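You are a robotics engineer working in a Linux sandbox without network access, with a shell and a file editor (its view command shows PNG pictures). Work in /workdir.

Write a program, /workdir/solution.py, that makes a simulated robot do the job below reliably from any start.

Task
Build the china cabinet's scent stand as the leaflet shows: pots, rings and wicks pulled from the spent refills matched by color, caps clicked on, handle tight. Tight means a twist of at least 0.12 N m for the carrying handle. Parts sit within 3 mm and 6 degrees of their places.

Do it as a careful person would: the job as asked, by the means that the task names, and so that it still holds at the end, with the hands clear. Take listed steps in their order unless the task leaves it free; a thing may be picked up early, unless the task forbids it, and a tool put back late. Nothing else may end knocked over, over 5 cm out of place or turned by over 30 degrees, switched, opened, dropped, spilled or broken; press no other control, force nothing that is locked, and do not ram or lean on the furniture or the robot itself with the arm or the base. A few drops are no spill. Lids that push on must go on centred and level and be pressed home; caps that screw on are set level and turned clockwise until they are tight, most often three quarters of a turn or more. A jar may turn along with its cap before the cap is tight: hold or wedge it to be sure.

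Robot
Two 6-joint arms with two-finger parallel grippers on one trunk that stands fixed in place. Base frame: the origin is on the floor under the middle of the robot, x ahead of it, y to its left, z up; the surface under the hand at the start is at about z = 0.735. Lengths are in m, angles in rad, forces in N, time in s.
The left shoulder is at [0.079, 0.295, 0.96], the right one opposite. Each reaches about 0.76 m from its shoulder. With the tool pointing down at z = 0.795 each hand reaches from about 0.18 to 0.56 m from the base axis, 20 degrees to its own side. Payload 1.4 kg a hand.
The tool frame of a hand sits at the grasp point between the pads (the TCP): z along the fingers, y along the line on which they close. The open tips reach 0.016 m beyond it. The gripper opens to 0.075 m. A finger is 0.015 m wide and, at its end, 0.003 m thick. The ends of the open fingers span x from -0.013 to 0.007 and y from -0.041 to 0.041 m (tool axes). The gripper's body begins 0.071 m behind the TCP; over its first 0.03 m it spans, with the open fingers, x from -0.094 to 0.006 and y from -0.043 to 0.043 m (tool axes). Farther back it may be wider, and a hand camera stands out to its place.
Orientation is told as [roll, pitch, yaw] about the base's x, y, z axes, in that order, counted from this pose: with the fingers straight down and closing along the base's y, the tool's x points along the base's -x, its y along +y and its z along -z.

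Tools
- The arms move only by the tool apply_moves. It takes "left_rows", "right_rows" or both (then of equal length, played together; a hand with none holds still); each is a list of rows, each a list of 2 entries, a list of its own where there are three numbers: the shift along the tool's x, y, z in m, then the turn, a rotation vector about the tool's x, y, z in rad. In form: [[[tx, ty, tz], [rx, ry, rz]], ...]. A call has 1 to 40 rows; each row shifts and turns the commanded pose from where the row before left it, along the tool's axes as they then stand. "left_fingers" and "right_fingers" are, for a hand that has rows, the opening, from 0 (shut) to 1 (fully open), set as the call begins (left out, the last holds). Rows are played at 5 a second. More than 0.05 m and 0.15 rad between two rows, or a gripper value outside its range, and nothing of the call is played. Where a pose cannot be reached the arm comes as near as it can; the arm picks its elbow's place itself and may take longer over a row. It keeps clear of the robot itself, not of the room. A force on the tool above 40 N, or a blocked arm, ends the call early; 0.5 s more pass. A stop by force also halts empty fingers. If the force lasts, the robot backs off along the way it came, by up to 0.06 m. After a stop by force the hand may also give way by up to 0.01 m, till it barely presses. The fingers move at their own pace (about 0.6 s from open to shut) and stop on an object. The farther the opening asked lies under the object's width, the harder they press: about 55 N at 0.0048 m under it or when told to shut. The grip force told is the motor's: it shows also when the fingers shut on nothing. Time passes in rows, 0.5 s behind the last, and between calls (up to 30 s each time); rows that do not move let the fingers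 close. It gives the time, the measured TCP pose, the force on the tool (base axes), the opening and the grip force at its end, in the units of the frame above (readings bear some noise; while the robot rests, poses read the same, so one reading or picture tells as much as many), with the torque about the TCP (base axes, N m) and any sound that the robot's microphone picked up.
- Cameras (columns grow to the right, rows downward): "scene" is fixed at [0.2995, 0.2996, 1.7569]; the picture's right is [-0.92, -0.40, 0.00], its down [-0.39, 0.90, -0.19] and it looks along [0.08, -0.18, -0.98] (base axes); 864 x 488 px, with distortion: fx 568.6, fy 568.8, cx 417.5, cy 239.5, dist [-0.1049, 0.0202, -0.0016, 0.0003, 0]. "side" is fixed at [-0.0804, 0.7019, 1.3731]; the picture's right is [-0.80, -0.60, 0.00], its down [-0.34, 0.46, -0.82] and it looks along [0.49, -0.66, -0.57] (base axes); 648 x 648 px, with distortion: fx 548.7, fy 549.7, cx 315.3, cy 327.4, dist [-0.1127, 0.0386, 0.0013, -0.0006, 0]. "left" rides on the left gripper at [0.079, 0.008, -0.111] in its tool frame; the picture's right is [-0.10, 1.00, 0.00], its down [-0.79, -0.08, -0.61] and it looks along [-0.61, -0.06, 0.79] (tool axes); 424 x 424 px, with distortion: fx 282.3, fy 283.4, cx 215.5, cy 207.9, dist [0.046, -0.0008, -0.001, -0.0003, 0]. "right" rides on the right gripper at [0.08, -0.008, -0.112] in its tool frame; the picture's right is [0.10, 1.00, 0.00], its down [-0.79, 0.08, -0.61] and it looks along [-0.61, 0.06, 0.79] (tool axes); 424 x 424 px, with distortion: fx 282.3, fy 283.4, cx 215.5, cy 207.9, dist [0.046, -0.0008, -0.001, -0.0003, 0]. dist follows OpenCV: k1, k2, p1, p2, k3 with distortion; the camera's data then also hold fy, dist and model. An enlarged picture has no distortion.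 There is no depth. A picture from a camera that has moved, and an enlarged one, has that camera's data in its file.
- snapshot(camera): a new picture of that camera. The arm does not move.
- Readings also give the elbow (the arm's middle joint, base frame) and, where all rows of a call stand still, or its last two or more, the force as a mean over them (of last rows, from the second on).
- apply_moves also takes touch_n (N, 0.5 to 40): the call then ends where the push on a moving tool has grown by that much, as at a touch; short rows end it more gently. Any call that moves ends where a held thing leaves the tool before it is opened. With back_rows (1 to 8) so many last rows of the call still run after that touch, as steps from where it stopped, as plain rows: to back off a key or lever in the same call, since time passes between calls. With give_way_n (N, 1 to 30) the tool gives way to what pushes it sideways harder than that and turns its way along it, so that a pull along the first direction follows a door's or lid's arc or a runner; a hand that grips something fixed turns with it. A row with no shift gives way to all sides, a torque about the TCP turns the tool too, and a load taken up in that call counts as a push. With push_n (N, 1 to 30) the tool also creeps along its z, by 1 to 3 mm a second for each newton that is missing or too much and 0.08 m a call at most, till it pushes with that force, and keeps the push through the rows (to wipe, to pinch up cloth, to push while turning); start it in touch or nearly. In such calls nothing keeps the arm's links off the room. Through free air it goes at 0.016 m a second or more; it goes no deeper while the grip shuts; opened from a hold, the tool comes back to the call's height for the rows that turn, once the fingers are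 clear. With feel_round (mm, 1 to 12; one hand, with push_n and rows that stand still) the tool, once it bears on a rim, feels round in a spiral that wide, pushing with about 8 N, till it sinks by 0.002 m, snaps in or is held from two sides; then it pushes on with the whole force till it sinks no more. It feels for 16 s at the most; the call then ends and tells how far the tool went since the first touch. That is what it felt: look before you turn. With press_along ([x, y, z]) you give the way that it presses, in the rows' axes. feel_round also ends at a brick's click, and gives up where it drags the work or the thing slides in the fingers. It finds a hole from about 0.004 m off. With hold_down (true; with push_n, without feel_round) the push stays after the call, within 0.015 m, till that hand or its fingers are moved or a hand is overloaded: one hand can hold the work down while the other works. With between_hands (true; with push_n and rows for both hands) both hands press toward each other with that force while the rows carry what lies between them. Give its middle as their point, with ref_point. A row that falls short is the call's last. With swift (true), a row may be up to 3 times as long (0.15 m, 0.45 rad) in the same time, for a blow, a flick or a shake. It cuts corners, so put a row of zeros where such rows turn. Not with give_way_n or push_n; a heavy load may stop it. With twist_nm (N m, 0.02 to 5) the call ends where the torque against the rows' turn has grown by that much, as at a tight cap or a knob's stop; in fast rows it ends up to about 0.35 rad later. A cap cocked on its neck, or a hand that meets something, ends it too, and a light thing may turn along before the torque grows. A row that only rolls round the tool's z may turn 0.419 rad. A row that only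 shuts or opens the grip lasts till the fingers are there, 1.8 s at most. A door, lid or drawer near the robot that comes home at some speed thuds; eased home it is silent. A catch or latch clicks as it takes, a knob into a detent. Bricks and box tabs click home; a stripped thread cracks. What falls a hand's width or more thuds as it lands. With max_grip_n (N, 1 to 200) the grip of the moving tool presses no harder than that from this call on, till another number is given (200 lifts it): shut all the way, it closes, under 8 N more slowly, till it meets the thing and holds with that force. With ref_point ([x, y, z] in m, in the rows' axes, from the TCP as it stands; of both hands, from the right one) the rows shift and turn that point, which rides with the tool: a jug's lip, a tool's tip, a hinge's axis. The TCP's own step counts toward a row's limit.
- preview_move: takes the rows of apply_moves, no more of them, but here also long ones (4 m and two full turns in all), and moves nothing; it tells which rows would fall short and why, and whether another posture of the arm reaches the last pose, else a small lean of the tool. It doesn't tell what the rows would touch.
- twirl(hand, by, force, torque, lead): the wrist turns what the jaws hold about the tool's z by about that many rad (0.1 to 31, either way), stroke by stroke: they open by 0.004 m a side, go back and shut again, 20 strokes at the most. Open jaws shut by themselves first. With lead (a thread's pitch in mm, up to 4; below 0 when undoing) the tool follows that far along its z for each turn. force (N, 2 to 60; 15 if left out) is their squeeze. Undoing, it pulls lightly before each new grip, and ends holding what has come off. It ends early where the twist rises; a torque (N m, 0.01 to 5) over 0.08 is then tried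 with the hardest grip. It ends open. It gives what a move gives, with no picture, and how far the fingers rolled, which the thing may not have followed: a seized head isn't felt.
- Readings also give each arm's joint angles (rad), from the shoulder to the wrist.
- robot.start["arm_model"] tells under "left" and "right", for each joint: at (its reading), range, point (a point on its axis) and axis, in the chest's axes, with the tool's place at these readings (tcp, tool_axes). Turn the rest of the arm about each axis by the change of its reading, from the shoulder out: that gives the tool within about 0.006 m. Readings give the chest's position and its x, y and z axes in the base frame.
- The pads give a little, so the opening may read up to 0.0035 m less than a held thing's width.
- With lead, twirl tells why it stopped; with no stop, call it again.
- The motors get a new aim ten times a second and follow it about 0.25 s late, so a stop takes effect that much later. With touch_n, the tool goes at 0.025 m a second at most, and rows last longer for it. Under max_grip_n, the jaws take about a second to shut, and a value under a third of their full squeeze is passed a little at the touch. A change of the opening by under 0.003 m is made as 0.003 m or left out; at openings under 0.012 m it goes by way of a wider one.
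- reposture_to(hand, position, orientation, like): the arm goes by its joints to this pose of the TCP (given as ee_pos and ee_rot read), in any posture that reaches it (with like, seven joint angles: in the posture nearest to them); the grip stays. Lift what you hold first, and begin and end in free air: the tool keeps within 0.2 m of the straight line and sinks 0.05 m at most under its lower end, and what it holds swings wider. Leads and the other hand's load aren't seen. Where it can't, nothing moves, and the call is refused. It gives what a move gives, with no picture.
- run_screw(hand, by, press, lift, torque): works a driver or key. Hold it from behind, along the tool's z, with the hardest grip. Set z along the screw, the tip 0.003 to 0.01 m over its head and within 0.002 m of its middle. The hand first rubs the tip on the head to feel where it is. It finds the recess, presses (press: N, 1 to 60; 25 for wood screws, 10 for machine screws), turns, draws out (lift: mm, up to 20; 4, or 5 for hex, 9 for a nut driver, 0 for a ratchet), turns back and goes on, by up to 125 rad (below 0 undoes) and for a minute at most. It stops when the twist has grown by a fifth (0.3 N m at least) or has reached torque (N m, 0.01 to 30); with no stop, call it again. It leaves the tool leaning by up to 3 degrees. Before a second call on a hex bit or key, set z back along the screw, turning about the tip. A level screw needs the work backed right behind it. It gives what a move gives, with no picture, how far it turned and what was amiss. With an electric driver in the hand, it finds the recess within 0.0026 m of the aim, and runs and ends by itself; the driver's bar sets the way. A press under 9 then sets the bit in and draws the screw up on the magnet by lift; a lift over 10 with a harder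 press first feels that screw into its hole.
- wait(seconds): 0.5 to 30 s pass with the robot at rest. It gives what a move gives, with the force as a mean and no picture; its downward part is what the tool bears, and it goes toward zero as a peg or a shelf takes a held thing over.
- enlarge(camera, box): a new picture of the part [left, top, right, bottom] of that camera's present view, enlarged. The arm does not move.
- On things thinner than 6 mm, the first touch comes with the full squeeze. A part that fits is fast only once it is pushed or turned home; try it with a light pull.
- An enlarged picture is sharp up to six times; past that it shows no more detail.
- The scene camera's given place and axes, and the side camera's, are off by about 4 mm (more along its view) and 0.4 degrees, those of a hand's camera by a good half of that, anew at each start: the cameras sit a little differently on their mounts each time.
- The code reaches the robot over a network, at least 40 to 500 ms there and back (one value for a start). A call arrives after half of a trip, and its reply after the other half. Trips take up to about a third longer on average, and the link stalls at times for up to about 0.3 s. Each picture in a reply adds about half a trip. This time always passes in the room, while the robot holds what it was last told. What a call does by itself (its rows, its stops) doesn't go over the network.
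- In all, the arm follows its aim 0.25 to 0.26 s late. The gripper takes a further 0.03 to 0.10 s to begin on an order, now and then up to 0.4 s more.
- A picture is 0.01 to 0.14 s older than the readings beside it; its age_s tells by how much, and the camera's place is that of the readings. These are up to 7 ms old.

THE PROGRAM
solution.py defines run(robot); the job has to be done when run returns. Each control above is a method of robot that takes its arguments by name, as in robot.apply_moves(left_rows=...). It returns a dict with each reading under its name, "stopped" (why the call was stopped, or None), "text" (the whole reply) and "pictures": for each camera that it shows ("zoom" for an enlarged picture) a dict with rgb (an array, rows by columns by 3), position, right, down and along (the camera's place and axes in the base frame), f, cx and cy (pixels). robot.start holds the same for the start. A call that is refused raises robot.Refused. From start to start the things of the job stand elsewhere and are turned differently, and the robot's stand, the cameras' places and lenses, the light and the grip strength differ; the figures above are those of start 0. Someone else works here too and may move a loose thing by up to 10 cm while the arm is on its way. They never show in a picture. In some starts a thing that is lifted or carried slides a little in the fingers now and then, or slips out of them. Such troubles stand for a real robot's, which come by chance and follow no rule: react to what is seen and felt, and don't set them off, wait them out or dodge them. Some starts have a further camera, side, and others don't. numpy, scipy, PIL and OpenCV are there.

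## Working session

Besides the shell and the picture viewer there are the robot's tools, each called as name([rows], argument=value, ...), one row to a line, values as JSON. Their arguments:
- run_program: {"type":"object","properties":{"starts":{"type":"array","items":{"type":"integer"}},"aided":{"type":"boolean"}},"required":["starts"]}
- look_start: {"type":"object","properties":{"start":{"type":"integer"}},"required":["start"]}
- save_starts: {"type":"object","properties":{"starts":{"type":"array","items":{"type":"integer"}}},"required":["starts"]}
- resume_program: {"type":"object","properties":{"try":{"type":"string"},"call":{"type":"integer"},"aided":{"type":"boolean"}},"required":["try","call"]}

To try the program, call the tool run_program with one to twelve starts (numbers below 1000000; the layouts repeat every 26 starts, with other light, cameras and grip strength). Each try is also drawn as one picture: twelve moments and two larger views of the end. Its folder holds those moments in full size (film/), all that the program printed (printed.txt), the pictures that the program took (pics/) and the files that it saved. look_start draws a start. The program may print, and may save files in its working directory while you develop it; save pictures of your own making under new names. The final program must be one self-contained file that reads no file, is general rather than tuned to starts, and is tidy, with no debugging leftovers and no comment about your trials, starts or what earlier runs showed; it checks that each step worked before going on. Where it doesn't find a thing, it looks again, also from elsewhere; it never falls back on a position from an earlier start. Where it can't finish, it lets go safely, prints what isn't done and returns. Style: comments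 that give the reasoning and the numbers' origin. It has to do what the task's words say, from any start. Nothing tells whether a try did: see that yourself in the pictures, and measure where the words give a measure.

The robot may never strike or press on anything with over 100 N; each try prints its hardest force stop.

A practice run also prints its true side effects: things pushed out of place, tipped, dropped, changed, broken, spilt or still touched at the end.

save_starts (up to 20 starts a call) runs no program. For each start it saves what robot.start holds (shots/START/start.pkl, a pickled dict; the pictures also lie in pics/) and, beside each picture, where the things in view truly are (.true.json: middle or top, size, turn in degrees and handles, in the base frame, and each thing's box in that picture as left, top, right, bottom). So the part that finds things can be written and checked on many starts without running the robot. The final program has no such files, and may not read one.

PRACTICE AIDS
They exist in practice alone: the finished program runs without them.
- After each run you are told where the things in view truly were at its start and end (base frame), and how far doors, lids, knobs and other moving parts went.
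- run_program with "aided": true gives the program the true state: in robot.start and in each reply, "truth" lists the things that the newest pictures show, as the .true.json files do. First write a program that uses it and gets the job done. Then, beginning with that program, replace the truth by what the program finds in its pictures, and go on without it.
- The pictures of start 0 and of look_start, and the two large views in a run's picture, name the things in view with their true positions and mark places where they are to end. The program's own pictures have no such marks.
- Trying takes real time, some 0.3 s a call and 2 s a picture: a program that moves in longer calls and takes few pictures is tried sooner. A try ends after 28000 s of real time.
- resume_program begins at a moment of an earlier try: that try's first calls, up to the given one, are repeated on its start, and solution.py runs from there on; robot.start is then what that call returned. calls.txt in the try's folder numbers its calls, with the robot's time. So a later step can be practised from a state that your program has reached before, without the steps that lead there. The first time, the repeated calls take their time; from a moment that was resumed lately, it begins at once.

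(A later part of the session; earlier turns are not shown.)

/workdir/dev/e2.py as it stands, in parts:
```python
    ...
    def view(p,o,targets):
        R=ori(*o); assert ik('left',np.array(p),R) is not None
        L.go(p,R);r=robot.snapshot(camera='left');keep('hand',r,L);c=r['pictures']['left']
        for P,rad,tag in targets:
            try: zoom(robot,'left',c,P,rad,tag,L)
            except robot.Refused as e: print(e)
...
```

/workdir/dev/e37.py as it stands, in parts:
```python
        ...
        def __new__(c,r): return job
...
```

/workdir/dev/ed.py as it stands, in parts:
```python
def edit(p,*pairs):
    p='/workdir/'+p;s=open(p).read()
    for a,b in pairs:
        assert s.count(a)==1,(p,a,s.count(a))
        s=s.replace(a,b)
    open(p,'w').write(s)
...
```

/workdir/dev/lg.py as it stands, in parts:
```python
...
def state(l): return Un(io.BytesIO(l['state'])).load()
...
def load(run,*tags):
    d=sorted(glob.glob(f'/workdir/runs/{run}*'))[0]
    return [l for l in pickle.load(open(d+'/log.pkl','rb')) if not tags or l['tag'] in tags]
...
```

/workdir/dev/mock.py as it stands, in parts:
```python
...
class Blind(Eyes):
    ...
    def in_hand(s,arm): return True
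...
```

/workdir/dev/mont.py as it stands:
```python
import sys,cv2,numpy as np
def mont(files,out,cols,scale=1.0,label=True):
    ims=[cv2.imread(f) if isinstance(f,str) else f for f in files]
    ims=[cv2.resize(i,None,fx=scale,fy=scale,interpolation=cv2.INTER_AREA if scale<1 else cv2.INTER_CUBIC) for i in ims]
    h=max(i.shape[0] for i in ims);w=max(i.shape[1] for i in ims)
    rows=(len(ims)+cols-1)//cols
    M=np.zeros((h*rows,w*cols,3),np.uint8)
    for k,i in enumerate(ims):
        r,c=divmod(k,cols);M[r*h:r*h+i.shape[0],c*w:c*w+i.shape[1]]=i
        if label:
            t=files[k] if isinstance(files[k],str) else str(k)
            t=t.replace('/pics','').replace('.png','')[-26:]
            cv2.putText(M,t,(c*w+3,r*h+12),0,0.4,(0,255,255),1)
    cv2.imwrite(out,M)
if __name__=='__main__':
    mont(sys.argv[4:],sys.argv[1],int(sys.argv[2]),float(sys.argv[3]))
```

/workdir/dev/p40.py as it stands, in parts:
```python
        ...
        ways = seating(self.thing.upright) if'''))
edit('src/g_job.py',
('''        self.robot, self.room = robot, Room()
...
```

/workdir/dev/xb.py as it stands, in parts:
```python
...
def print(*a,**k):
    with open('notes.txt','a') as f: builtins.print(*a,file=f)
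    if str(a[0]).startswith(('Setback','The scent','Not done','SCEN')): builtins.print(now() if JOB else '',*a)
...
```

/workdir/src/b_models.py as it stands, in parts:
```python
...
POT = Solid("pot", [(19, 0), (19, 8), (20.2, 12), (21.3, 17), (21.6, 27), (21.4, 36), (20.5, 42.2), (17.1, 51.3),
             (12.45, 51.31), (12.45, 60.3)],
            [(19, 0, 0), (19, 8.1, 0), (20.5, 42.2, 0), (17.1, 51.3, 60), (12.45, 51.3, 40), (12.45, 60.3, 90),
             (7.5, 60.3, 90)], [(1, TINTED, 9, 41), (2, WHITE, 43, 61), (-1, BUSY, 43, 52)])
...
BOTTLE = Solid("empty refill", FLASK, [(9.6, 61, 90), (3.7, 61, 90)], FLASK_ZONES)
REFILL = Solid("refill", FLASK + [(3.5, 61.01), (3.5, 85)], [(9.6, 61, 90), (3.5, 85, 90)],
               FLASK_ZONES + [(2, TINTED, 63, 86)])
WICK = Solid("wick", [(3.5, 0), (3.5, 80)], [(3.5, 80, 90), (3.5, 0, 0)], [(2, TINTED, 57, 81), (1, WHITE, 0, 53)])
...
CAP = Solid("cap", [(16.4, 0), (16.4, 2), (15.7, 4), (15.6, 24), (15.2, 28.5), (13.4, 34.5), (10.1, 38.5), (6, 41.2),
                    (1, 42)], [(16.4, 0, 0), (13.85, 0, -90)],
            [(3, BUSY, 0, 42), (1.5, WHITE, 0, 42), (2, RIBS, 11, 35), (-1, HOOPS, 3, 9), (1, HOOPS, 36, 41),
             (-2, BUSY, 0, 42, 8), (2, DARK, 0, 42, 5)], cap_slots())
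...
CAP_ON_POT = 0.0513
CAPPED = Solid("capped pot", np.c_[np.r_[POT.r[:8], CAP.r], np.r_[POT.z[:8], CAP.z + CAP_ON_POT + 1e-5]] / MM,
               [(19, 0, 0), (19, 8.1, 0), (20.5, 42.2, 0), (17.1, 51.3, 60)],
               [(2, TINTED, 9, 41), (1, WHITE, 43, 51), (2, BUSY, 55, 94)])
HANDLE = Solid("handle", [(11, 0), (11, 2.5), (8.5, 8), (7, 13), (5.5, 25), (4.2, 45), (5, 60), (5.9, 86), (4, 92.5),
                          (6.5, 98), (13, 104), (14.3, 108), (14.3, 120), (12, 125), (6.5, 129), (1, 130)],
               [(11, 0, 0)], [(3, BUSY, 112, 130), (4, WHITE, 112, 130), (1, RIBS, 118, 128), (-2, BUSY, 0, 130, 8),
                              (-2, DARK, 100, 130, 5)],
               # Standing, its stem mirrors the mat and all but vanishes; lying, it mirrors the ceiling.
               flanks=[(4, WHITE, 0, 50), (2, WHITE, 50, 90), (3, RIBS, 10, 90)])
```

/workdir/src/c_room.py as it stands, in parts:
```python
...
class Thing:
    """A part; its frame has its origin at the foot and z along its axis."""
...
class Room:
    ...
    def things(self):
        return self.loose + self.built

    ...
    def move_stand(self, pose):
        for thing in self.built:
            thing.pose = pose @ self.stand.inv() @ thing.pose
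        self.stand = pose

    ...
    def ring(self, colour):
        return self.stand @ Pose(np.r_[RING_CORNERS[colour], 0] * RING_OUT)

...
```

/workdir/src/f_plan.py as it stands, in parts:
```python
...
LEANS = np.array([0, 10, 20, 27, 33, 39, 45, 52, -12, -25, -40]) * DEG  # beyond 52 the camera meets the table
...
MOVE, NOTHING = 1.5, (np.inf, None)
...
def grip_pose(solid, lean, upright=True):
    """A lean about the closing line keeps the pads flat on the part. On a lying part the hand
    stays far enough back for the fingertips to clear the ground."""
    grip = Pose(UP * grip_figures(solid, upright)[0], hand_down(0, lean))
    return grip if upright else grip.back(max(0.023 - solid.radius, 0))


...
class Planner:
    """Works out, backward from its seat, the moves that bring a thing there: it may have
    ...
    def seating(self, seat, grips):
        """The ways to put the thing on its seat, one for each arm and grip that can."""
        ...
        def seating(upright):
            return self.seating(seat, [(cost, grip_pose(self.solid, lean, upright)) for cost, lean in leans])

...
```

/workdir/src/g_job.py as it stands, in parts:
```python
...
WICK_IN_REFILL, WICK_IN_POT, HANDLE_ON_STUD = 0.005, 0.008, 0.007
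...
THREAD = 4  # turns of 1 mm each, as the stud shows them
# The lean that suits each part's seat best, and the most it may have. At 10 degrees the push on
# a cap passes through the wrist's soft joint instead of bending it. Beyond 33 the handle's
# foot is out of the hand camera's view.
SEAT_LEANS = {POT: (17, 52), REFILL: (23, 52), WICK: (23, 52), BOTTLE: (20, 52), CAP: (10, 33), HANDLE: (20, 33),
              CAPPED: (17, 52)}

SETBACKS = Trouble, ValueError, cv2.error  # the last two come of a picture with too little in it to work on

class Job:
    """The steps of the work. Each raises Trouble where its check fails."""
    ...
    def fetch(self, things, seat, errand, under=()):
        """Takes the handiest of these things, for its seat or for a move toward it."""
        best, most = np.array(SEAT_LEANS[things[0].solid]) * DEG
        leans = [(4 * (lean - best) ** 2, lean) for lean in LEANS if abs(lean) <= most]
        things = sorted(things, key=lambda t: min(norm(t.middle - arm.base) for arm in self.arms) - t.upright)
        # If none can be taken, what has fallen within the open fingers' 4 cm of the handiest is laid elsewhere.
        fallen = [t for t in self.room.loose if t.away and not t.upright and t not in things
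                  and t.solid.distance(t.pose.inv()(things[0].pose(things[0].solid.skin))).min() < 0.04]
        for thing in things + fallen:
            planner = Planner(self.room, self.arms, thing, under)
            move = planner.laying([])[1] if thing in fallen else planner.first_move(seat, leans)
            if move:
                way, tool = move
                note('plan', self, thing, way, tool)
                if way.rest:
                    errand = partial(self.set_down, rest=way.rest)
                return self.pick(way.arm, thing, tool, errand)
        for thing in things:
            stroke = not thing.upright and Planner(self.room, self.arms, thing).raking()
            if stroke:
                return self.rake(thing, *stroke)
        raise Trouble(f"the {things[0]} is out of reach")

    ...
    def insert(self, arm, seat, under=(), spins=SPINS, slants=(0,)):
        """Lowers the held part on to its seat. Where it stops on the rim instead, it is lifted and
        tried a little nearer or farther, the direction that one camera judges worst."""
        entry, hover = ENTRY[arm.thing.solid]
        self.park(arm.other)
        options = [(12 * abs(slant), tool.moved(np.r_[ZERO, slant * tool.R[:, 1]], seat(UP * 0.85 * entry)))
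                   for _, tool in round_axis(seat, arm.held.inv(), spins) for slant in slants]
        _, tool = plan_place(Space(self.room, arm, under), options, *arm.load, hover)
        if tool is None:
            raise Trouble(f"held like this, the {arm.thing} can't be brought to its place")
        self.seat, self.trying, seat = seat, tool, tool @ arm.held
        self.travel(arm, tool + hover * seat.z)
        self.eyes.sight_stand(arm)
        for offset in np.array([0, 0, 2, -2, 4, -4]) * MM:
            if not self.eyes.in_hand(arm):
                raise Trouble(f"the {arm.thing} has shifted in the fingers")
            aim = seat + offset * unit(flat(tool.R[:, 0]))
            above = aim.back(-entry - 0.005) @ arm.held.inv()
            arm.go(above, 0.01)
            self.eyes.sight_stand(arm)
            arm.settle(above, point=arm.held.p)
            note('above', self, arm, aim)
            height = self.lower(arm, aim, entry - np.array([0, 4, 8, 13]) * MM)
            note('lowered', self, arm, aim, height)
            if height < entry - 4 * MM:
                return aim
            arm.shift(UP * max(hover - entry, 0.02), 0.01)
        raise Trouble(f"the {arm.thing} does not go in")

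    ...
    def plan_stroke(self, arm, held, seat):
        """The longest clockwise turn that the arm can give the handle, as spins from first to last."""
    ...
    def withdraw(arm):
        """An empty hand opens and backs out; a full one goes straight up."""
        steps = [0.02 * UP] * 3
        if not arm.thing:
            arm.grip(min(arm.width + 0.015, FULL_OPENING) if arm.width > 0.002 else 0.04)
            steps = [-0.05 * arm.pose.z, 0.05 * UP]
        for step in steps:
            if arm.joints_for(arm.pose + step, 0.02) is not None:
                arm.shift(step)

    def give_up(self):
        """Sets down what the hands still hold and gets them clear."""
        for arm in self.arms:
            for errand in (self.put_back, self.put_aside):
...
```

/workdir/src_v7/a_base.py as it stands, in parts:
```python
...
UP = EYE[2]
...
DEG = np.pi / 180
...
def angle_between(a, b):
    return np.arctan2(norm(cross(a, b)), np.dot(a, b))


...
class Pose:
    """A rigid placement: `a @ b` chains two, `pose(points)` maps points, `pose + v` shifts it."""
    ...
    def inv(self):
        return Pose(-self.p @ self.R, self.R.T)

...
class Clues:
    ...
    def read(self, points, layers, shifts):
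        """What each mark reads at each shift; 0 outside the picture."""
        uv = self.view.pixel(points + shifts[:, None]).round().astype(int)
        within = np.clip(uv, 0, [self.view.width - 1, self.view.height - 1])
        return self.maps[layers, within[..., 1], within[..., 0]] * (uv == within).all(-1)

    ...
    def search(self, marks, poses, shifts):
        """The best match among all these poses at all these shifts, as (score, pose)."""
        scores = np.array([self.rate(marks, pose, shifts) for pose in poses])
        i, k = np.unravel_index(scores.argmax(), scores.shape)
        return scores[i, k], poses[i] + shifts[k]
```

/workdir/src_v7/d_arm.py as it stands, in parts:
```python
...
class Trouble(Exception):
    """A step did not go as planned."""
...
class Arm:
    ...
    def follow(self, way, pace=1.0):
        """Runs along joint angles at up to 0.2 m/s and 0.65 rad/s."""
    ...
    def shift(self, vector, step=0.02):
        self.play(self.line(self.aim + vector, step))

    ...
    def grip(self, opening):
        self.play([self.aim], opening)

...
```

View /workdir/pics/m1.png

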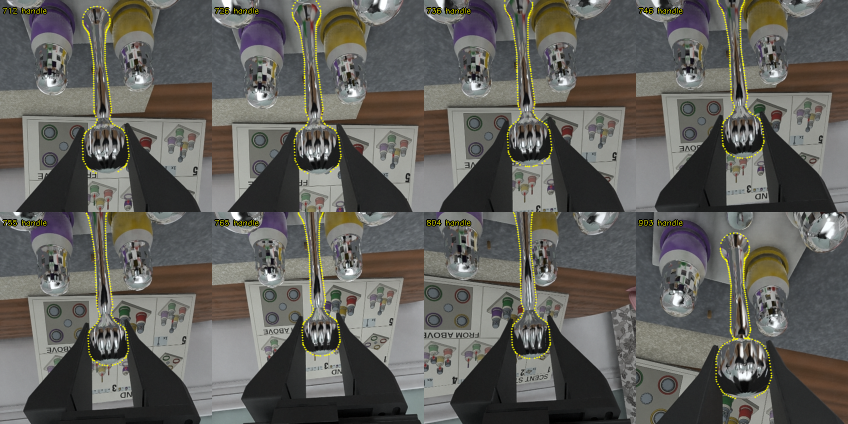

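```bash
cd /workdir; cat > dev/q56.py <<'E'
exec(open('/workdir/dev/lg.py').read())
l=[l for l in load('053_start273','top')][-2]
eyes,=state(l);r=eyes.room;r.refuted=[];r.shunned=[]
job=Job.__new__(Job);job.room=r;job.arms=eyes.arms;job.eyes=eyes
r.loose=[];r.built=[t for t in r.built if t.solid is not HANDLE];r.leaflet=None
s0=r.stand
for y in (0,.1):
  for x in (.38,.53,.55,.57,.59):
    r.move_stand(Pose(np.array([x,y,s0.p[2]]),s0.R));out=[]
    for solid,seat,under,leans in ((HANDLE,r.stand+UP*HANDLE_ON_STUD,[],(20,27,33)),(CAP,r.ring('yellow')+UP*CAP_ON_POT,[t for t in r.built if t.colour=='yellow'],(27,33)),(CAP,r.ring('purple')+UP*CAP_ON_POT,[t for t in r.built if t.colour=='purple'],(27,33))):
        for lean in leans:
            W=Planner(r,eyes.arms,Thing(solid,seat),under).seating(seat,[(0,grip_pose(solid,lean*DEG))])
            out.append(f"{solid.name}{lean}:"+','.join(f"{w.cost:.1f}"+(f"/{len(job.plan_stroke(w.arm,w.grip.inv(),seat))*6}" if solid is HANDLE else '') for w in W))
    print(x,y,' '.join(out))
E
OMP_NUM_THREADS=1 python3 dev/q56.py; awk '/Setback/{c=14} c&&c--' runs/053_start283/notes.txt | cut -c1-190 | tail -22;  grep -B8 -A3 "not where" runs/053_start280/notes.txt | cut -c1-190
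```

```text
0.38 0 handle20:0.0/210,0.0/204 handle27:0.0/204,0.0/198 handle33:0.0/192,0.0/186 cap27:0.0,0.0 cap33:0.0,0.0 cap27:0.0,0.0 cap33:0.0,0.0
0.53 0 handle20: handle27:0.6/90 handle33:0.0/120,0.0/108 cap27:0.1 cap33:0.0 cap27:0.6 cap33:0.0
0.55 0 handle20: handle27: handle33:0.0/90,0.2/84 cap27: cap33:0.0 cap27: cap33:0.0
0.57 0 handle20: handle27: handle33: cap27: cap33: cap27: cap33:
0.59 0 handle20: handle27: handle33: cap27: cap33: cap27: cap33:
0.38 0.1 handle20:0.0/216,0.2/132 handle27:0.0/204,0.0/144 handle33:0.0/198,0.0/156 cap27:0.0,0.3 cap33:0.0,0.0 cap27:0.0,0.0 cap33:0.0,0.0
0.53 0.1 handle20:0.0/150 handle27:0.0/156 handle33:0.0/162 cap27:0.0 cap33:0.0 cap27:0.0 cap33:0.0
0.55 0.1 handle20: handle27:0.0/138 handle33:0.0/144 cap27:0.0 cap33:0.0 cap27: cap33:0.0
0.57 0.1 handle20: handle27:0.0/108 handle33:0.0/132 cap27:0.2 cap33:0.0 cap27: cap33:0.3
0.59 0.1 handle20: handle27: handle33:0.0/108 cap27: cap33:0.0 cap27: cap33:
[ 379 t  609 r 1009 c  92]   close left red refill held score 0.92 share 0.67/111 moved [-0.2  0.2  0.3] [-0.2 -0.6  0. ] no truth
[ 381 t  617 r 1017 c  92]   close left red refill held score 0.91 share 0.69/111 moved [0.  1.9 0.5] [ 0.1 -0.1  0.1] no truth
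[ 383 t  623 r 1025 c  93]   close right red refill  score 0.89 share 0.65/78 moved [-1.5 -0.2 -3.5] [ 0.6 -0.2  0.1] no truth
[ 387 t  630 r 1034 c  93] clasp right red refill lean 60 w 0.0403
[ 388 t  633 r 1042 c  93] pull ['heard: pop'] w 0.0054
[ 391 t  644 r 1064 c  93]   stand left moved [-0.4 -0.1  0.8]
[ 392 t  644 r 1066 c  94]   close left red wick held score 0.83 share 0.93/67 moved [ 1.4 -0.6 -1.2] [ 0.5  1.5 -0. ] no truth
[ 394 t  647 r 1070 c  94]   stand left moved [ 0.1  0.5 -0.4]
Setback: the fingers shut to 0.0 mm on the cap.
[ 637 t 1047 r 1764 c 158] check stand share 0.62/862 [-0.   0.2] -0.5
[ 637 t 1047 r 1769 c 160] survey loose 8 built 9 missing []
[ 637 t 1047 r 1769 c 161] plan cap left cost 1.9 at [0.607  0.2731 0.7594] rest [0.4792 0.2456 0.7691]
[ 640 t 1061 r 1780 c 163]   close left cap  score 0.84 share 0.84/180 moved [-3.2  3.8 -0.6] [0.2 1.3 2.3] no truth
[ 645 t 1071 r 1790 c 163] clasp left cap lean 49 w 0.031
[ 648 t 1080 r 1807 c 165]   close left cap held score 0.92 share 0.83/129 moved [-0.  -0.8 -0.1] [ 0.3 -0.2  0.3] no truth
[ 652 t 1088 r 1817 c 165] down left cap [0.4802 0.2413 0.743 ]
[ 660 t 1092 r 1829 c 166] check stand share 0.62/871 [-0.   0.2] -0.5
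[ 660 t 1092 r 1832 c 169] survey loose 8 built 9 missing []
[ 660 t 1092 r 1832 c 169] plan cap left cost 0.1 at [0.4818 0.2369 0.764 ] rest None
[ 663 t 1104 r 1841 c 170]   close left cap  score 0.85 share 0.81/214 moved [-1.1  2.5 -0.3] [ 0.5  0.6 -0.5] no truth
[ 669 t 1113 r 1849 c 170] clasp left cap lean 20 w 0.0317
[ 672 t 1118 r 1859 c 170]   stand left moved [ 0.   1.4 -0.1]
[ 417 t  658 r 1101 c 107] clasp left cap lean 16 w 0.0312
[ 423 t  672 r 1121 c 107] down left cap [0.388  0.3806 0.7593]
[ 429 t  675 r 1129 c 108] check stand share 0.66/972 [-0.5 -0.1] 0.2
[ 429 t  675 r 1137 c 113] survey loose 9 built 8 missing []
[ 429 t  675 r 1137 c 113] plan cap left cost 1.6 at [0.3848 0.3999 0.7594] rest [0.4687 0.1925 0.7686]
[ 432 t  687 r 1148 c 116]   close left cap  score 0.11 share 0.04/199 moved [-5.3 -1.9 -0.2] [ 0.1  2.  -1.8] no truth
[ 433 t  687 r 1161 c 121]   close left cap  score 0.10 share 0.05/202 moved [ 2.9 -0.1  0.6] [-6.3  2.1 10.1] no truth
[ 434 t  687 r 1168 c 124]   close left cap  score 0.09 share 0.02/230 moved [ 1.   0.1 -0. ] [-0.5  1.4  4.9] no truth
Setback: the cap is not where it was.
[ 443 t  704 r 1180 c 125] check stand share 0.66/972 [-0.5 -0.1] 0.2
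[ 443 t  704 r 1187 c 130] survey loose 9 built 8 missing []
[ 443 t  704 r 1188 c 130] plan cap left cost 1.6 at [0.3887 0.3448 0.7594] rest [0.4687 0.1925 0.7686]
```

```bash
cd /workdir; python3 - <<'E'
import glob,re,collections
S=collections.defaultdict(list)
for f in sorted(glob.glob('runs/0[3-5]*/notes.txt')):
    lean=None
    for l in open(f):
        m=re.search(r'above \w+ (.*) lean (\d+)',l)
        if m: lean=int(m[2]);kind=m[1].split()[-1]
        m=re.search(r'lowered .* height ([-\d.]+)',l)
        if m: S[kind].append((lean,float(m[1]),f[5:17]))
E_={'pot':7,'wick':52,'cap':9,'handle':8}
for k,v in S.items():
    print(k,len(v))
    for lo in range(0,70,6):
        w=[x for x in v if lo<=x[0]<lo+6]
        if w: print('  ',lo,len(w),'miss',sum(x[1]>=E_[k]-4 for x in w))
E
```

```text
pot 169
   6 2 miss 0
   12 2 miss 0
   18 151 miss 6
   24 8 miss 2
   30 3 miss 1
   48 3 miss 1
wick 155
   12 7 miss 0
   18 123 miss 0
   24 11 miss 0
   30 11 miss 0
   42 3 miss 1
cap 172
   6 107 miss 11
   18 38 miss 11
   24 18 miss 6
   30 9 miss 4
handle 61
   18 27 miss 1
   24 15 miss 2
   30 9 miss 3
   36 5 miss 4
   42 5 miss 4
```

```bash
cd /workdir; sed -n 814,830p runs/053_start279/calls.txt | cut -c1-260; cat src/d_arm.py | sed -n 1,140p
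```

```text
814 1229.3 s apply_moves
815 1230.2 s apply_moves
816 1234.6 s apply_moves
817 1236.1 s apply_moves
818 1241.3 s apply_moves
819 1242.3 s apply_moves
820 1243.4 s wait
821 1244.5 s apply_moves
822 1248.9 s wait
823 1249.9 s apply_moves
824 1256.2 s apply_moves
825 1256.3 s snapshot
826 1256.5 s enlarge
827 1256.7 s enlarge
828 1256.8 s enlarge
829 1257.0 s enlarge
830 1260.7 s apply_moves
# ------------------------------------------------------------------- the arms

FULL_OPENING = 0.075
# What the readings miss, as 16 numbers: six joint offsets, the sag of four joints (rad per
# N m of their load), a shift of the whole arm, and a turn of the camera on its mount. Their
# spreads add up to the 2 to 6 degrees that the hand is told to be off; each picture narrows them.
ERROR_MEAN = np.r_[np.zeros(6), 0.0005, 0.003, 0.002, 0.0005, np.zeros(6)]
ERROR_SPREAD = np.r_[np.array([1, 1, 1.2, 2.5, 2.5, 3]) * DEG, 0.0007, 0.0012, 0.002, 0.0015,
                     [8 * MM] * 3, [0.25 * DEG] * 3]
UNEXPLAINED = spreads(0.7 * MM, 0.15 * DEG)  # what that model leaves over
LINK_WEIGHTS = np.array([15, 10, 5, 4, 7.0])  # N; rough ones do, the sag figures take up their scale
STIFFNESS = np.array([80, 80, 80, 10, 10, 10.0])  # N m per rad: a joint's torque over its lag behind the command


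class Trouble(Exception):
    """A step did not go as planned."""


def ask(robot, control, **arguments):
    try:
        return getattr(robot, control)(**arguments)
    except robot.Refused as refusal:
        raise Trouble(f"{control} was refused: {refusal}") from refusal


def picture(robot, camera, box=None, pose=None):
    """A new view of a camera, enlarged to the box if there is one."""
    if box is None:
        return View(ask(robot, "snapshot", camera=camera)["pictures"][camera], pose)
    return View(ask(robot, "enlarge", camera=camera, box=box)["pictures"]["zoom"], pose)


class Arm:
    """One arm: its readings, where it truly is, and its moves. Poses are true ones unless
    they are called `read` or `aim` (the commanded pose)."""

    def __init__(self, robot, name):
        self.robot, self.name, self.other = robot, name, None
        self.side = 1 if name == "left" else -1
        self.base = np.array(robot.start["arm_model"][name]["point"][0]) * [1, 1, 0] + robot.start["chest position"]
        # Out to its own side: clear of the other arm and of the scene camera's view.
        self.rest = np.array([1.0 * self.side, -0.25, 2.1, 1.2, 0, 0])
        self.errors, self.covariance = ERROR_MEAN.copy(), np.diag(ERROR_SPREAD ** 2)
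        self.local = np.zeros(6)  # what the last picture showed beyond those errors
        self.thing = self.held = self.errand = None  # what it holds, that thing's pose in the tool, and what for
        self.setbacks = 0  # since it took that thing
        self.heard = ""  # sounds during its own moves
        self.grey = None  # the mat as its camera shows it
        self.take(robot.start)
        self.aim = self.read
        self.wide = View(robot.start["pictures"][name])
        self.mount = self.read.inv() @ self.wide.pose

    def take(self, reply):
        name, sign = self.name, -self.side
        self.read = Pose(reply[name + "_ee_pos"],
                         Rotation.from_euler("xyz", reply[name + "_ee_rot"]).as_matrix() @ FINGERS_DOWN)
        j = reply[name + "_joint angles"]  # seven are told, of which the third never moves
        self.q = np.array([sign * j[0], j[1], j[3], j[4], sign * (j[5] - np.pi / 2), sign * j[6]])
        self.width = reply[name + "_width"]

    def call(self, control, **arguments):
        reply = ask(self.robot, control, **arguments)
        self.take(reply)
        self.other.take(reply)
        self.heard += " ".join(line for line in reply["text"].splitlines() if line.startswith("heard"))
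        return reply

    # ---- where the hand truly is

    def loads(self, q):
        """The torque of the arm's weight on each joint."""
        tool, points, axes = forward(self.base, q)
        centres = np.vstack([(points[1:4] + points[2:5]) / 2, points[4], points[4] + 0.07 * tool.z])
        beyond = np.triu(np.ones((4, 5))) * LINK_WEIGHTS
        moments = beyond @ centres - beyond.sum(1)[:, None] * points[1:5]
        return (cross(moments, -UP) * axes[1:5]).sum(1)

    def joint_errors(self, q):
        return self.errors[:6] + np.r_[0, self.errors[6:10] * self.loads(q), 0]

    def true_at(self, q):
        return forward(self.base + self.errors[10:13], q + self.joint_errors(q))[0]

    @property
    def modelled(self):
        return self.read.moved(self.true_at(self.q).since(forward(self.base, self.q)[0]), self.read.p)

    @property
    def pose(self):
        pose = self.modelled
        return pose.moved(self.local, pose.p)

    @property
    def camera(self):
        """The camera in the tool frame."""
        return Pose(R=turn(self.errors[13:])) @ self.mount

    @property
    def load(self):
        return self.thing and (self.thing.solid, self.held)

    @property
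    def parked(self):
        return np.abs(self.q - self.rest)[:3].max() < 0.15

    @property
    def lost(self):
        return self.thing is not None and self.width < 0.002

    def joints_for(self, target, reserve=0.0):
        """Joint readings at which the hand truly is at the target, or None."""
        q = inverse(self.base + self.errors[10:13], target)
        if q[2] < FOREARM_BEND + 1.01 * LEAST_BEND or (q < Q_LOW - 0.2).any() or (q > Q_HIGH + 0.2).any():
            return None
        q = q - self.joint_errors(q)
        return q if (q >= Q_LOW + reserve).all() and (q <= Q_HIGH - reserve).all() else None

    def skin(self):
        """Points on the arm and its load."""
        tool = self.pose
        hand = whole_hand(*(np.vstack([c.skin for c in part]) for part in (FINGER, HOUSING)), self.width)
        links = (link_points(self.base, self.q)[:, None] + LINK_RADIUS * BEVELS).reshape(-1, 3)
        return np.vstack([tool(hand), links] + ([(tool @ self.held)(self.thing.solid.skin)] if self.thing else []))

    def look(self, points=None):
        """A picture of the hand's camera, enlarged round the points if there are any."""
        pose = self.pose @ self.camera
        box = None if points is None else self.wide.placed(pose).box_round(points)
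        return picture(self.robot, self.name, box, pose)

    def hides(self, view, points, margin=MM):
        """Which points this hand hides in a view."""
        to_tool = self.pose.inv()
        eye, points = to_tool(view.pose.p), to_tool(points)
        hidden = [c.hides(eye, points, margin) for c in HOUSING[:2]]
        for side in (-1, 1):
            mirror, pad = np.array([1, side, 1]), np.array([0, self.width / 2, 0])
            hidden += [c.hides(eye * mirror - pad, points * mirror - pad, margin) for c in FINGER]
        return np.any(hidden, 0)
```

```bash
cd /workdir; sed -n 140,243p src/d_arm.py; grep -n "Q_LOW" src/a_base.py
```

```text
        return np.any(hidden, 0)

    def find_fingers(self, views):
        """Corrects the camera's place on the hand. In the mean of several pictures the room
        blurs away and the open fingers stay sharp."""
        mean = self.wide.placed(self.mount)
        mean.smooth = np.mean([v.smooth for v in views], 0)
        fit = Fit(mean, finger_edges, Pose(), spreads(6 * MM, 0.23 * DEG), (12, 8, 5, 3, 2))
        if fit.share > 0.6:
            self.mount = self.mount + -fit.twist[:3]

    def locate(self, view, model, pose, shown=None, start=None):
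        """Finds the hand from a picture of a model whose pose is known, learns from that,
        and returns the view with its camera put right (None if the model wasn't seen)."""
        tool, joints = self.modelled, jacobian(self.base, self.q)
        J = np.hstack([joints, joints[:, 1:5] * self.loads(self.q), np.eye(6)[:, :3], np.vstack([0 * EYE, tool.R])])
        view = view.placed(tool @ self.camera)
        prior = J @ self.covariance @ J.T + UNEXPLAINED
        attempt = partial(Fit, view, model, pose, prior, pivot=tool.p, shown=shown, start=start and start(view, tool.p))
        fit = attempt((6, 4, 3, 2))
        if fit.share < 0.55 or start:
            fit = max(fit, attempt((12, 8, 5, 3, 2, 2)), key=lambda fit: fit.share)
        if fit.hits < 30 or fit.share < 0.35:
            return None
        # The model seeming to move one way is the hand having moved the other way. A Kalman step learns from it.
        true = pose @ fit.pose.inv() @ tool
        gain = self.covariance @ J.T @ np.linalg.inv(prior)
        self.errors = self.errors + gain @ true.since(tool)
        self.covariance = self.covariance - gain @ (prior - fit.covariance) @ gain.T
        camera = true @ tool.inv() @ view.pose
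        self.local = (camera @ self.camera.inv()).since(self.modelled)
        return view.placed(camera)

    # ---- moves

    def play(self, aims, opening=None, **options):
        """Plays commanded poses as rows, as far as the joints go."""
        aims = [forward(self.base, np.clip(inverse(self.base, aim), Q_LOW - 0.05, Q_HIGH + 0.05))[0] for aim in aims]
        if opening is not None:
            options[self.name + "_fingers"] = float(np.clip(opening / FULL_OPENING, 0, 1))
        for first in range(0, len(aims), 40):
            poses = [self.aim] + aims[first:first + 40]
            steps = [a.inv() @ b for a, b in zip(poses, poses[1:])]
            rows = [[step.p.tolist(), turn_of(step.R).tolist()] for step in steps]
            reply = self.call("apply_moves", **{self.name + "_rows": rows}, **options)
            self.aim = poses[-1]
            if reply["stopped"] or "out of reach" in reply["text"]:
                note('stop', self, reply["text"], rows, poses)
                self.aim = self.read
                raise Trouble(f"the {self.name} arm stopped: {reply['stopped'] or 'out of reach'}")
            for arm in (self, self.other):
                if arm.lost:
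                    raise Trouble(f"the {arm.thing} has slipped from the {arm.name} hand")

    def line(self, aim, step=0.02):
        """Commanded poses from the present one straight to `aim`, eased at both ends."""
        twist = aim.since(self.aim)
        n = int(np.ceil(max(norm(twist[:3]) / step, norm(twist[3:]) / min(8 * step, 0.09), 1e-6)))
        shares = (1 - np.cos(np.pi * np.arange(1, n + 1) / n)) / 2
        return [self.aim.moved(twist * s, self.aim.p) for s in shares]

    def follow(self, way, pace=1.0):
        """Runs along joint angles at up to 0.2 m/s and 0.65 rad/s."""
        poses = [forward(self.base, q)[0] for q in way]
        steps = np.array([b.since(a) for a, b in zip(poses, poses[1:])])
        rows = np.r_[0, np.cumsum(np.maximum(norm(steps[:, :3]) / 0.04, norm(steps[:, 3:]) / 0.13) / pace + 1e-9)]
        n = int(rows[-1]) + 4
        speeds = np.minimum(np.minimum(np.arange(n) + 1, n - np.arange(n)), 4.0)
        at = np.cumsum(speeds) / speeds.sum() * rows[-1]
        way = np.stack([np.interp(at, rows, column) for column in np.transpose(way)], 1)
        # The command stands a little off the readings; that offset fades along the way.
        offset = self.aim.since(poses[0])
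        aims = [forward(self.base, q)[0] for q in way]
        self.play([aim.moved(offset * (1 - (i + 1) / n), aim.p) for i, aim in enumerate(aims)])
        self.local = np.zeros(6)

    def go(self, target, step=0.02):
        """Moves the command by as much as the hand is away from the target."""
        self.play(self.line(self.aim.moved(target.since(self.pose), self.aim.p), step))

    def shift(self, vector, step=0.02):
        self.play(self.line(self.aim + vector, step))

    def settle(self, target, within=0.6 * MM, point=ZERO, tries=6):
        """In free air: nudges the command until a point of the tool is at its target.
        Friction leaves about 1 mm after each move, so this may take a few."""
        for _ in range(tries):
            now = self.pose
            miss, twist = target(point) - now(point), target.since(now)[3:]
            if norm(miss * [1, 1, 0.4]) < within and norm(twist) < 0.8 * DEG:
                break
            self.play(self.line(self.aim.moved(np.r_[0.75 * miss, 0.7 * twist], self.aim(point)), 0.004))

    def grip(self, opening):
        self.play([self.aim], opening)

    def straining(self, rest, force, point):
        """The command under which the soft joints, kept at `rest`, push a point of the tool
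        with just this force. Merely aiming deeper would also push sideways and twist."""
        torques = jacobian(self.base, self.q).T @ np.r_[force, cross(self.read.R @ point, force)]
        strained = forward(self.base, self.q + torques / STIFFNESS)[0]
        return rest.moved(strained.since(forward(self.base, self.q)[0]), rest.p)


120:Q_LOW = np.array([-2.4, -1.2, 0.42, -1.47, -1.45, -2.0])
168:    slack = np.minimum(q - Q_LOW, Q_HIGH - q)
```

```bash
cd /workdir; python3 - <<'E'
import sys;sys.path.insert(0,'dev')
from ed import edit
edit('src/g_job.py',('''# The lean that suits each part's seat best, and the most it may have. At 10 degrees the push on
# a cap passes through the wrist's soft joint instead of bending it. Beyond 33 the handle's
# foot is out of the hand camera's view.
SEAT_LEANS = {POT: (17, 52), REFILL: (23, 52), WICK: (23, 52), BOTTLE: (20, 52), CAP: (10, 33), HANDLE: (20, 33),
              CAPPED: (17, 52)}
''','''# The lean that suits each part's seat best, and the most it may have. At 10 degrees the push on
# a cap passes through the wrist's soft joint instead of bending it.
SEAT_LEANS = {POT: (17, 52), REFILL: (23, 52), WICK: (23, 52), BOTTLE: (20, 52), CAP: (10, 33), HANDLE: (20, 33),
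              CAPPED: (17, 52)}
# The leans at which the handle's foot reaches the edge of the hand camera's view, and has left it.
FOOT_AT_EDGE, FOOT_HIDDEN = 30 * DEG, 38 * DEG
'''),('''        leans = [(4 * (lean - best) ** 2, lean) for lean in LEANS if abs(lean) <= most]
''','''        wary = FOOT_AT_EDGE if things[0].solid is HANDLE else np.inf  # rather than lean more, it is moved first
        leans = [(4 * (lean - best) ** 2 + 2 * MOVE * (lean > wary), lean) for lean in LEANS if abs(lean) <= most]
'''),('''            if not self.eyes.in_hand(arm):
                raise Trouble(f"the {arm.thing} has shifted in the fingers")
            aim =''','''            seen = self.eyes.in_hand(arm)
            if not seen or arm.thing.solid is HANDLE and angle_between(arm.held.z, -UP) > FOOT_HIDDEN:
                raise Trouble(f"the {arm.thing} has shifted in the fingers")
            aim ='''),('''                arm.shift(step)

    def give_up''','''                arm.shift(step)
            else:  # at the end of a joint's range the shoulder alone lifts it, by about 2 cm
                arm.follow(np.linspace(arm.q, arm.q - 0.05 * np.eye(6)[1], 3))

    def give_up'''))
E
(OMP_NUM_THREADS=1 timeout 560 python3 dev/mock.py all 19 13 20 4 > tmp/mock_a.txt 2>&1 &  OMP_NUM_THREADS=1 timeout 560 python3 dev/mock.py all 15 14 0 8 > tmp/mock_b.txt 2>&1; wait); cat tmp/mock_a.txt tmp/mock_b.txt | sed 's/^\([0-9]* sim [0-9]*\).*\(.\{70\}\)$/\1 ... \2/'; grep -B12 -A25 "Setback: the left" runs/053_start273/notes.txt | cut -c1-170 | grep -v "check st"
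```

```text
19 sim 895 ... cap10 P7/43N l:cap47 _ l:cap44 v l:cap10 P6/38N l:han42 v l:han20 s138
13 sim 898 ... P14/37N r:cap32 _ l:cap50 v l:cap20 P14/34N l:han52 v l:han27 s90 s216
20 sim 894 ... ap50 v r:cap20 P13/32N r:cap50 v r:cap10 P6/36N l:han42 v l:han20 s120
4 sim 839 ... cap10 P6/37N l:cap38 _ l:cap38 v l:cap10 P6/36N r:han42 v r:han20 s138
15 sim 924 ... cap10 P6/41N r:cap38 _ r:cap38 v r:cap10 P6/35N l:han42 v l:han20 s120
14 sim 880 ... cap50 v l:cap10 P7/49N r:cap32 _ l:cap50 v l:cap10 P7/43N l:han27 s138
0 sim 872 ... cap50 v l:cap10 P7/51N l:cap24 _ l:cap38 v l:cap10 P7/45N l:han20 s144
8 sim 898 ... cap38 v l:cap10 P7/45N l:cap24 _ l:cap38 v l:cap10 P6/39N l:han27 s132
[ 756 t 1368 r 2224 c 184] survey loose 5 built 12 missing []
[ 756 t 1368 r 2224 c 185] plan handle left cost 1.7 at [0.6732 0.0451 0.808 ] rest [0.4394 0.407  0.857 ]
[ 759 t 1380 r 2232 c 185]   close left handle  score 0.87 share 0.73/89 moved [-1.9 -1.8 -0.2] [-0.4  0.1  0. ] no truth
[ 762 t 1386 r 2239 c 185] clasp left handle lean 52 w 0.0278
[ 765 t 1393 r 2252 c 185]   close left handle held score 0.86 share 0.63/111 moved [-0.  0. -1.] [-0.9  0.3 -0. ] no truth
[ 769 t 1400 r 2263 c 185] down left handle [0.4409 0.4083 0.743 ]
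[ 775 t 1404 r 2285 c 196] survey loose 5 built 12 missing []
[ 775 t 1404 r 2285 c 196] plan handle left cost 0.1 at [0.4437 0.404  0.808 ] rest None
[ 778 t 1422 r 2296 c 197]   close left handle  score 0.76 share 0.61/196 moved [-1.5  4.2 -0.1] [ 0.4  0.3 -0. ] no truth
[ 782 t 1429 r 2304 c 197] clasp left handle lean 27 w 0.0273
[ 783 t 1431 r 2307 c 197] STOP left [0.279  0.276  1.883  0.541  0.0108 0.072 ] 4 [0.2781 0.2755 1.8765 0.5438 0.0118 0.0715] ['stopped in row 4 (left hand): the held th
Setback: the left arm stopped: stopped in row 4 (left hand): the held thing left the tool; the commanded pose is now the measured one.
[ 793 t 1440 r 2334 c 207] survey loose 5 built 12 missing []
[ 793 t 1440 r 2334 c 207] plan handle left cost 0.1 at [0.4424 0.4027 0.808 ] rest None
[ 796 t 1457 r 2345 c 207]   close left handle  score 0.77 share 0.59/200 moved [-3.2  3.3 -0.1] [0.3 0.4 0. ] no truth
[ 800 t 1464 r 2352 c 207] clasp left handle lean 27 w 0.0278
[ 803 t 1470 r 2362 c 208]   stand left moved [-1.7 -1.7 -1. ]
[ 804 t 1470 r 2364 c 208]   close left handle held score 0.84 share 0.61/159 moved [0.6 0.2 0.8] [ 0.1 -1.2  0. ] no truth
[ 806 t 1474 r 2369 c 209]   stand left moved [-0.1  0.4 -0.9]
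[ 812 t 1482 r 2378 c 209] above left handle lean 26 miss [-0.7 -0.5 13.2]
[ 816 t 1486 r 2387 c 209] lowered handle height 6.6 miss [1.3 0.4]
[ 818 t 1488 r 2391 c 209]   close left handle held score 0.86 share 0.59/158 moved [ 0.1 -0.   0.2] [ 0.   0.1 -0. ] no truth
[ 820 t 1491 r 2396 c 209]   stand left moved [0.6 1.1 0.9]
[ 822 t 1494 r 2399 c 209] above left handle lean 26 miss [-0.   0.5 13.2]
[ 826 t 1499 r 2408 c 209] lowered handle height 0.3 miss [-2.5  0.4]
[ 827 t 1503 r 2420 c 209] stroke turned 84 stops 0 T [0.18 0.27 0.01]
[ 831 t 1516 r 2443 c 209] stroke turned 197 stops 0 T [0.   0.44 0.04]
[ 835 t 1527 r 2456 c 210] stroke turned 310 stops 0 T [0.05 0.33 0.06]
[ 839 t 1538 r 2467 c 210] stroke turned 424 stops 0 T [0.06 0.35 0.03]
[ 843 t 1550 r 2479 c 210] stroke turned 538 stops 0 T [0.14 0.5  0.06]
[ 847 t 1561 r 2489 c 210] stroke turned 652 stops 0 T [0.05 0.05 0.05]
[ 851 t 1573 r 2502 c 210] stroke turned 766 stops 0 T [0.07 0.08 0.07]
[ 855 t 1585 r 2514 c 210] stroke turned 879 stops 0 T [0.08 0.21 0.05]
[ 859 t 1596 r 2526 c 210] stroke turned 993 stops 0 T [ 0.19 -0.06  0.01]
[ 863 t 1608 r 2539 c 210] stroke turned 1107 stops 0 T [-0.06  0.24  0.05]
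[ 867 t 1623 r 2556 c 210] stroke turned 1220 stops 0 T [0.07 0.19 0.02]
```

```bash
cd /workdir; tail -12 runs/053_start273/notes.txt | cut -c1-200; for f in runs/0[2-5]*/notes.txt; do awk -v f=$f '/check stand/{s=$0; sub(/.*share /,"",s); split(s,a,"["); split(a[2],b,"]"); split(b[1],c," "); if (c[1]^2+c[2]^2>4 || b[2]^2>2.2) t=t" | "substr($0,2,4)": "b[1]" "b[2]} END{if(t) print substr(f,6,13), t}' $f; done | cut -c1-220
```

```text
[ 855 t 1585 r 2514 c 210] stroke turned 879 stops 0 T [0.08 0.21 0.05]
[ 859 t 1596 r 2526 c 210] stroke turned 993 stops 0 T [ 0.19 -0.06  0.01]
[ 863 t 1608 r 2539 c 210] stroke turned 1107 stops 0 T [-0.06  0.24  0.05]
[ 867 t 1623 r 2556 c 210] stroke turned 1220 stops 0 T [0.07 0.19 0.02]
[ 871 t 1638 r 2585 c 210] stroke turned 1334 stops 0 T [0.01 0.03 0.07]
[ 875 t 1654 r 2620 c 210] STOP left [-0.459   1.012   0.74    1.091   0.2758  0.738 ] 34 [-0.4441  1.123   0.5365  1.2593  0.3604  0.9881] ['stopped in row 31 (left hand): the torque grew by the amou
[ 875 t 1654 r 2620 c 210] stroke turned 1435 stops 1 T [ 0.   -0.09 -0.1 ]
[ 879 t 1664 r 2635 c 210] STOP left [-0.555   1.019   0.744   1.107  -0.3792 -0.84  ] 34 [-0.4441  1.1224  0.5387  1.2577  0.3604  0.9881] ['stopped in row 5 (left hand): the torque grew by the amoun
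[ 879 t 1664 r 2635 c 210] stroke turned 1445 stops 2 T [ 0.1   0.09 -0.06]
[ 887 t 1672 r 2654 c 213] check stand share 0.74/242 [2.  2.5] 0.2
[ 887 t 1672 r 2655 c 214] survey loose 4 built 13 missing []
The scent stand is built.
028_start117/  |  786: 3.2 1.5  -1.4
031_start116/  |  753: -1.2 -2.3  -2.3
031_start122/  |  812: -1.4 -1.7  -1.7
031_start128/  |  797: 0.8 0.   -2.5
034_start75/n  |  197: 3.2 3.6  -7.7
038_start210/  |  909: -1.   1.4  -2.2
038_start223/  |  887: -1.4 -1.8  -1.2
046_start205/  |  128: 1.5 1.1  -1.7
050_start205/  |  194: -0.7 -1.3  -1.6
053_start273/  |  887: 2.  2.5  0.2
```

```bash
cd /workdir; grep "check stand" runs/053_start273/notes.txt | cut -c1-100; cat dev/tops.py; python3 dev/tops.py 053_start273 0.53 0.047 0.12 793 887
```

```text
[  88 t  150 r  250 c  20] check stand share 0.77/494 [-0.1  0.4] 0.3
[ 135 t  218 r  364 c  28] check stand share 0.73/605 [0.2 0.4] 0.6
[ 148 t  244 r  403 c  35] check stand share 0.72/605 [0.2 0.4] 0.5
[ 183 t  300 r  486 c  43] check stand share 0.64/789 [0.2 0.4] 0.5
[ 209 t  344 r  554 c  51] check stand share 0.60/902 [0.4 0.5] 0.5
[ 275 t  467 r  743 c  61] check stand share 0.60/890 [0.3 0.5] 0.5
[ 341 t  588 r  940 c  71] check stand share 0.60/881 [0.4 0.5] 0.5
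[ 409 t  714 r 1139 c  81] check stand share 0.61/877 [0.4 0.4] 0.5
[ 474 t  838 r 1359 c  92] check stand share 0.60/878 [0.3 0.4] 0.6
[ 535 t  931 r 1553 c 106] check stand share 0.66/737 [0.8 0.5] 0.1
[ 556 t  973 r 1620 c 114] check stand share 0.66/741 [0.8 0.5] 0.1
[ 575 t 1015 r 1677 c 123] check stand share 0.66/736 [0.9 0.5] 0.1
[ 604 t 1070 r 1787 c 132] check stand share 0.69/653 [0.9 0.3] 0.1
[ 624 t 1110 r 1843 c 139] check stand share 0.68/657 [0.8 0.3] 0.0
[ 645 t 1156 r 1907 c 148] check stand share 0.68/653 [0.9 0.3] 0.1
[ 680 t 1215 r 2005 c 156] check stand share 0.70/562 [0.9 0.6] -0.1
[ 701 t 1262 r 2071 c 165] check stand share 0.68/562 [0.9 0.6] -0.1
[ 721 t 1308 r 2138 c 175] check stand share 0.68/571 [0.9 0.6] -0.1
[ 756 t 1368 r 2223 c 183] check stand share 0.73/495 [0.8 0.6] -0.2
[ 775 t 1404 r 2275 c 187] check stand share 0.72/497 [0.8 0.6] -0.2
[ 793 t 1440 r 2325 c 198] check stand share 0.72/500 [0.8 0.6] -0.2
[ 887 t 1672 r 2654 c 213] check stand share 0.74/242 [2.  2.5] 0.2
# tops.py run x y half n... : crops of the logged overviews round a point
exec(open('/workdir/dev/lg.py').read())
run=sys.argv[1];x,y,h=map(float,sys.argv[2:5]);ns=[int(a) for a in sys.argv[5:]];ims=[]
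for l in load(run,'top'):
    if l['n'] in ns:
        v=lview(l);u=v.pixel([x,y,MAT_Z]).astype(int);k=int(h*1000)
        ims.append(label(cv2.resize(v.rgb[max(u[1]-k,0):u[1]+k,max(u[0]-k,0):u[0]+k,::-1],(480,480),interpolation=cv2.INTER_CUBIC),str(l['n'])))
mont(ims,'/workdir/pics/m2.png',3,1,False)
```

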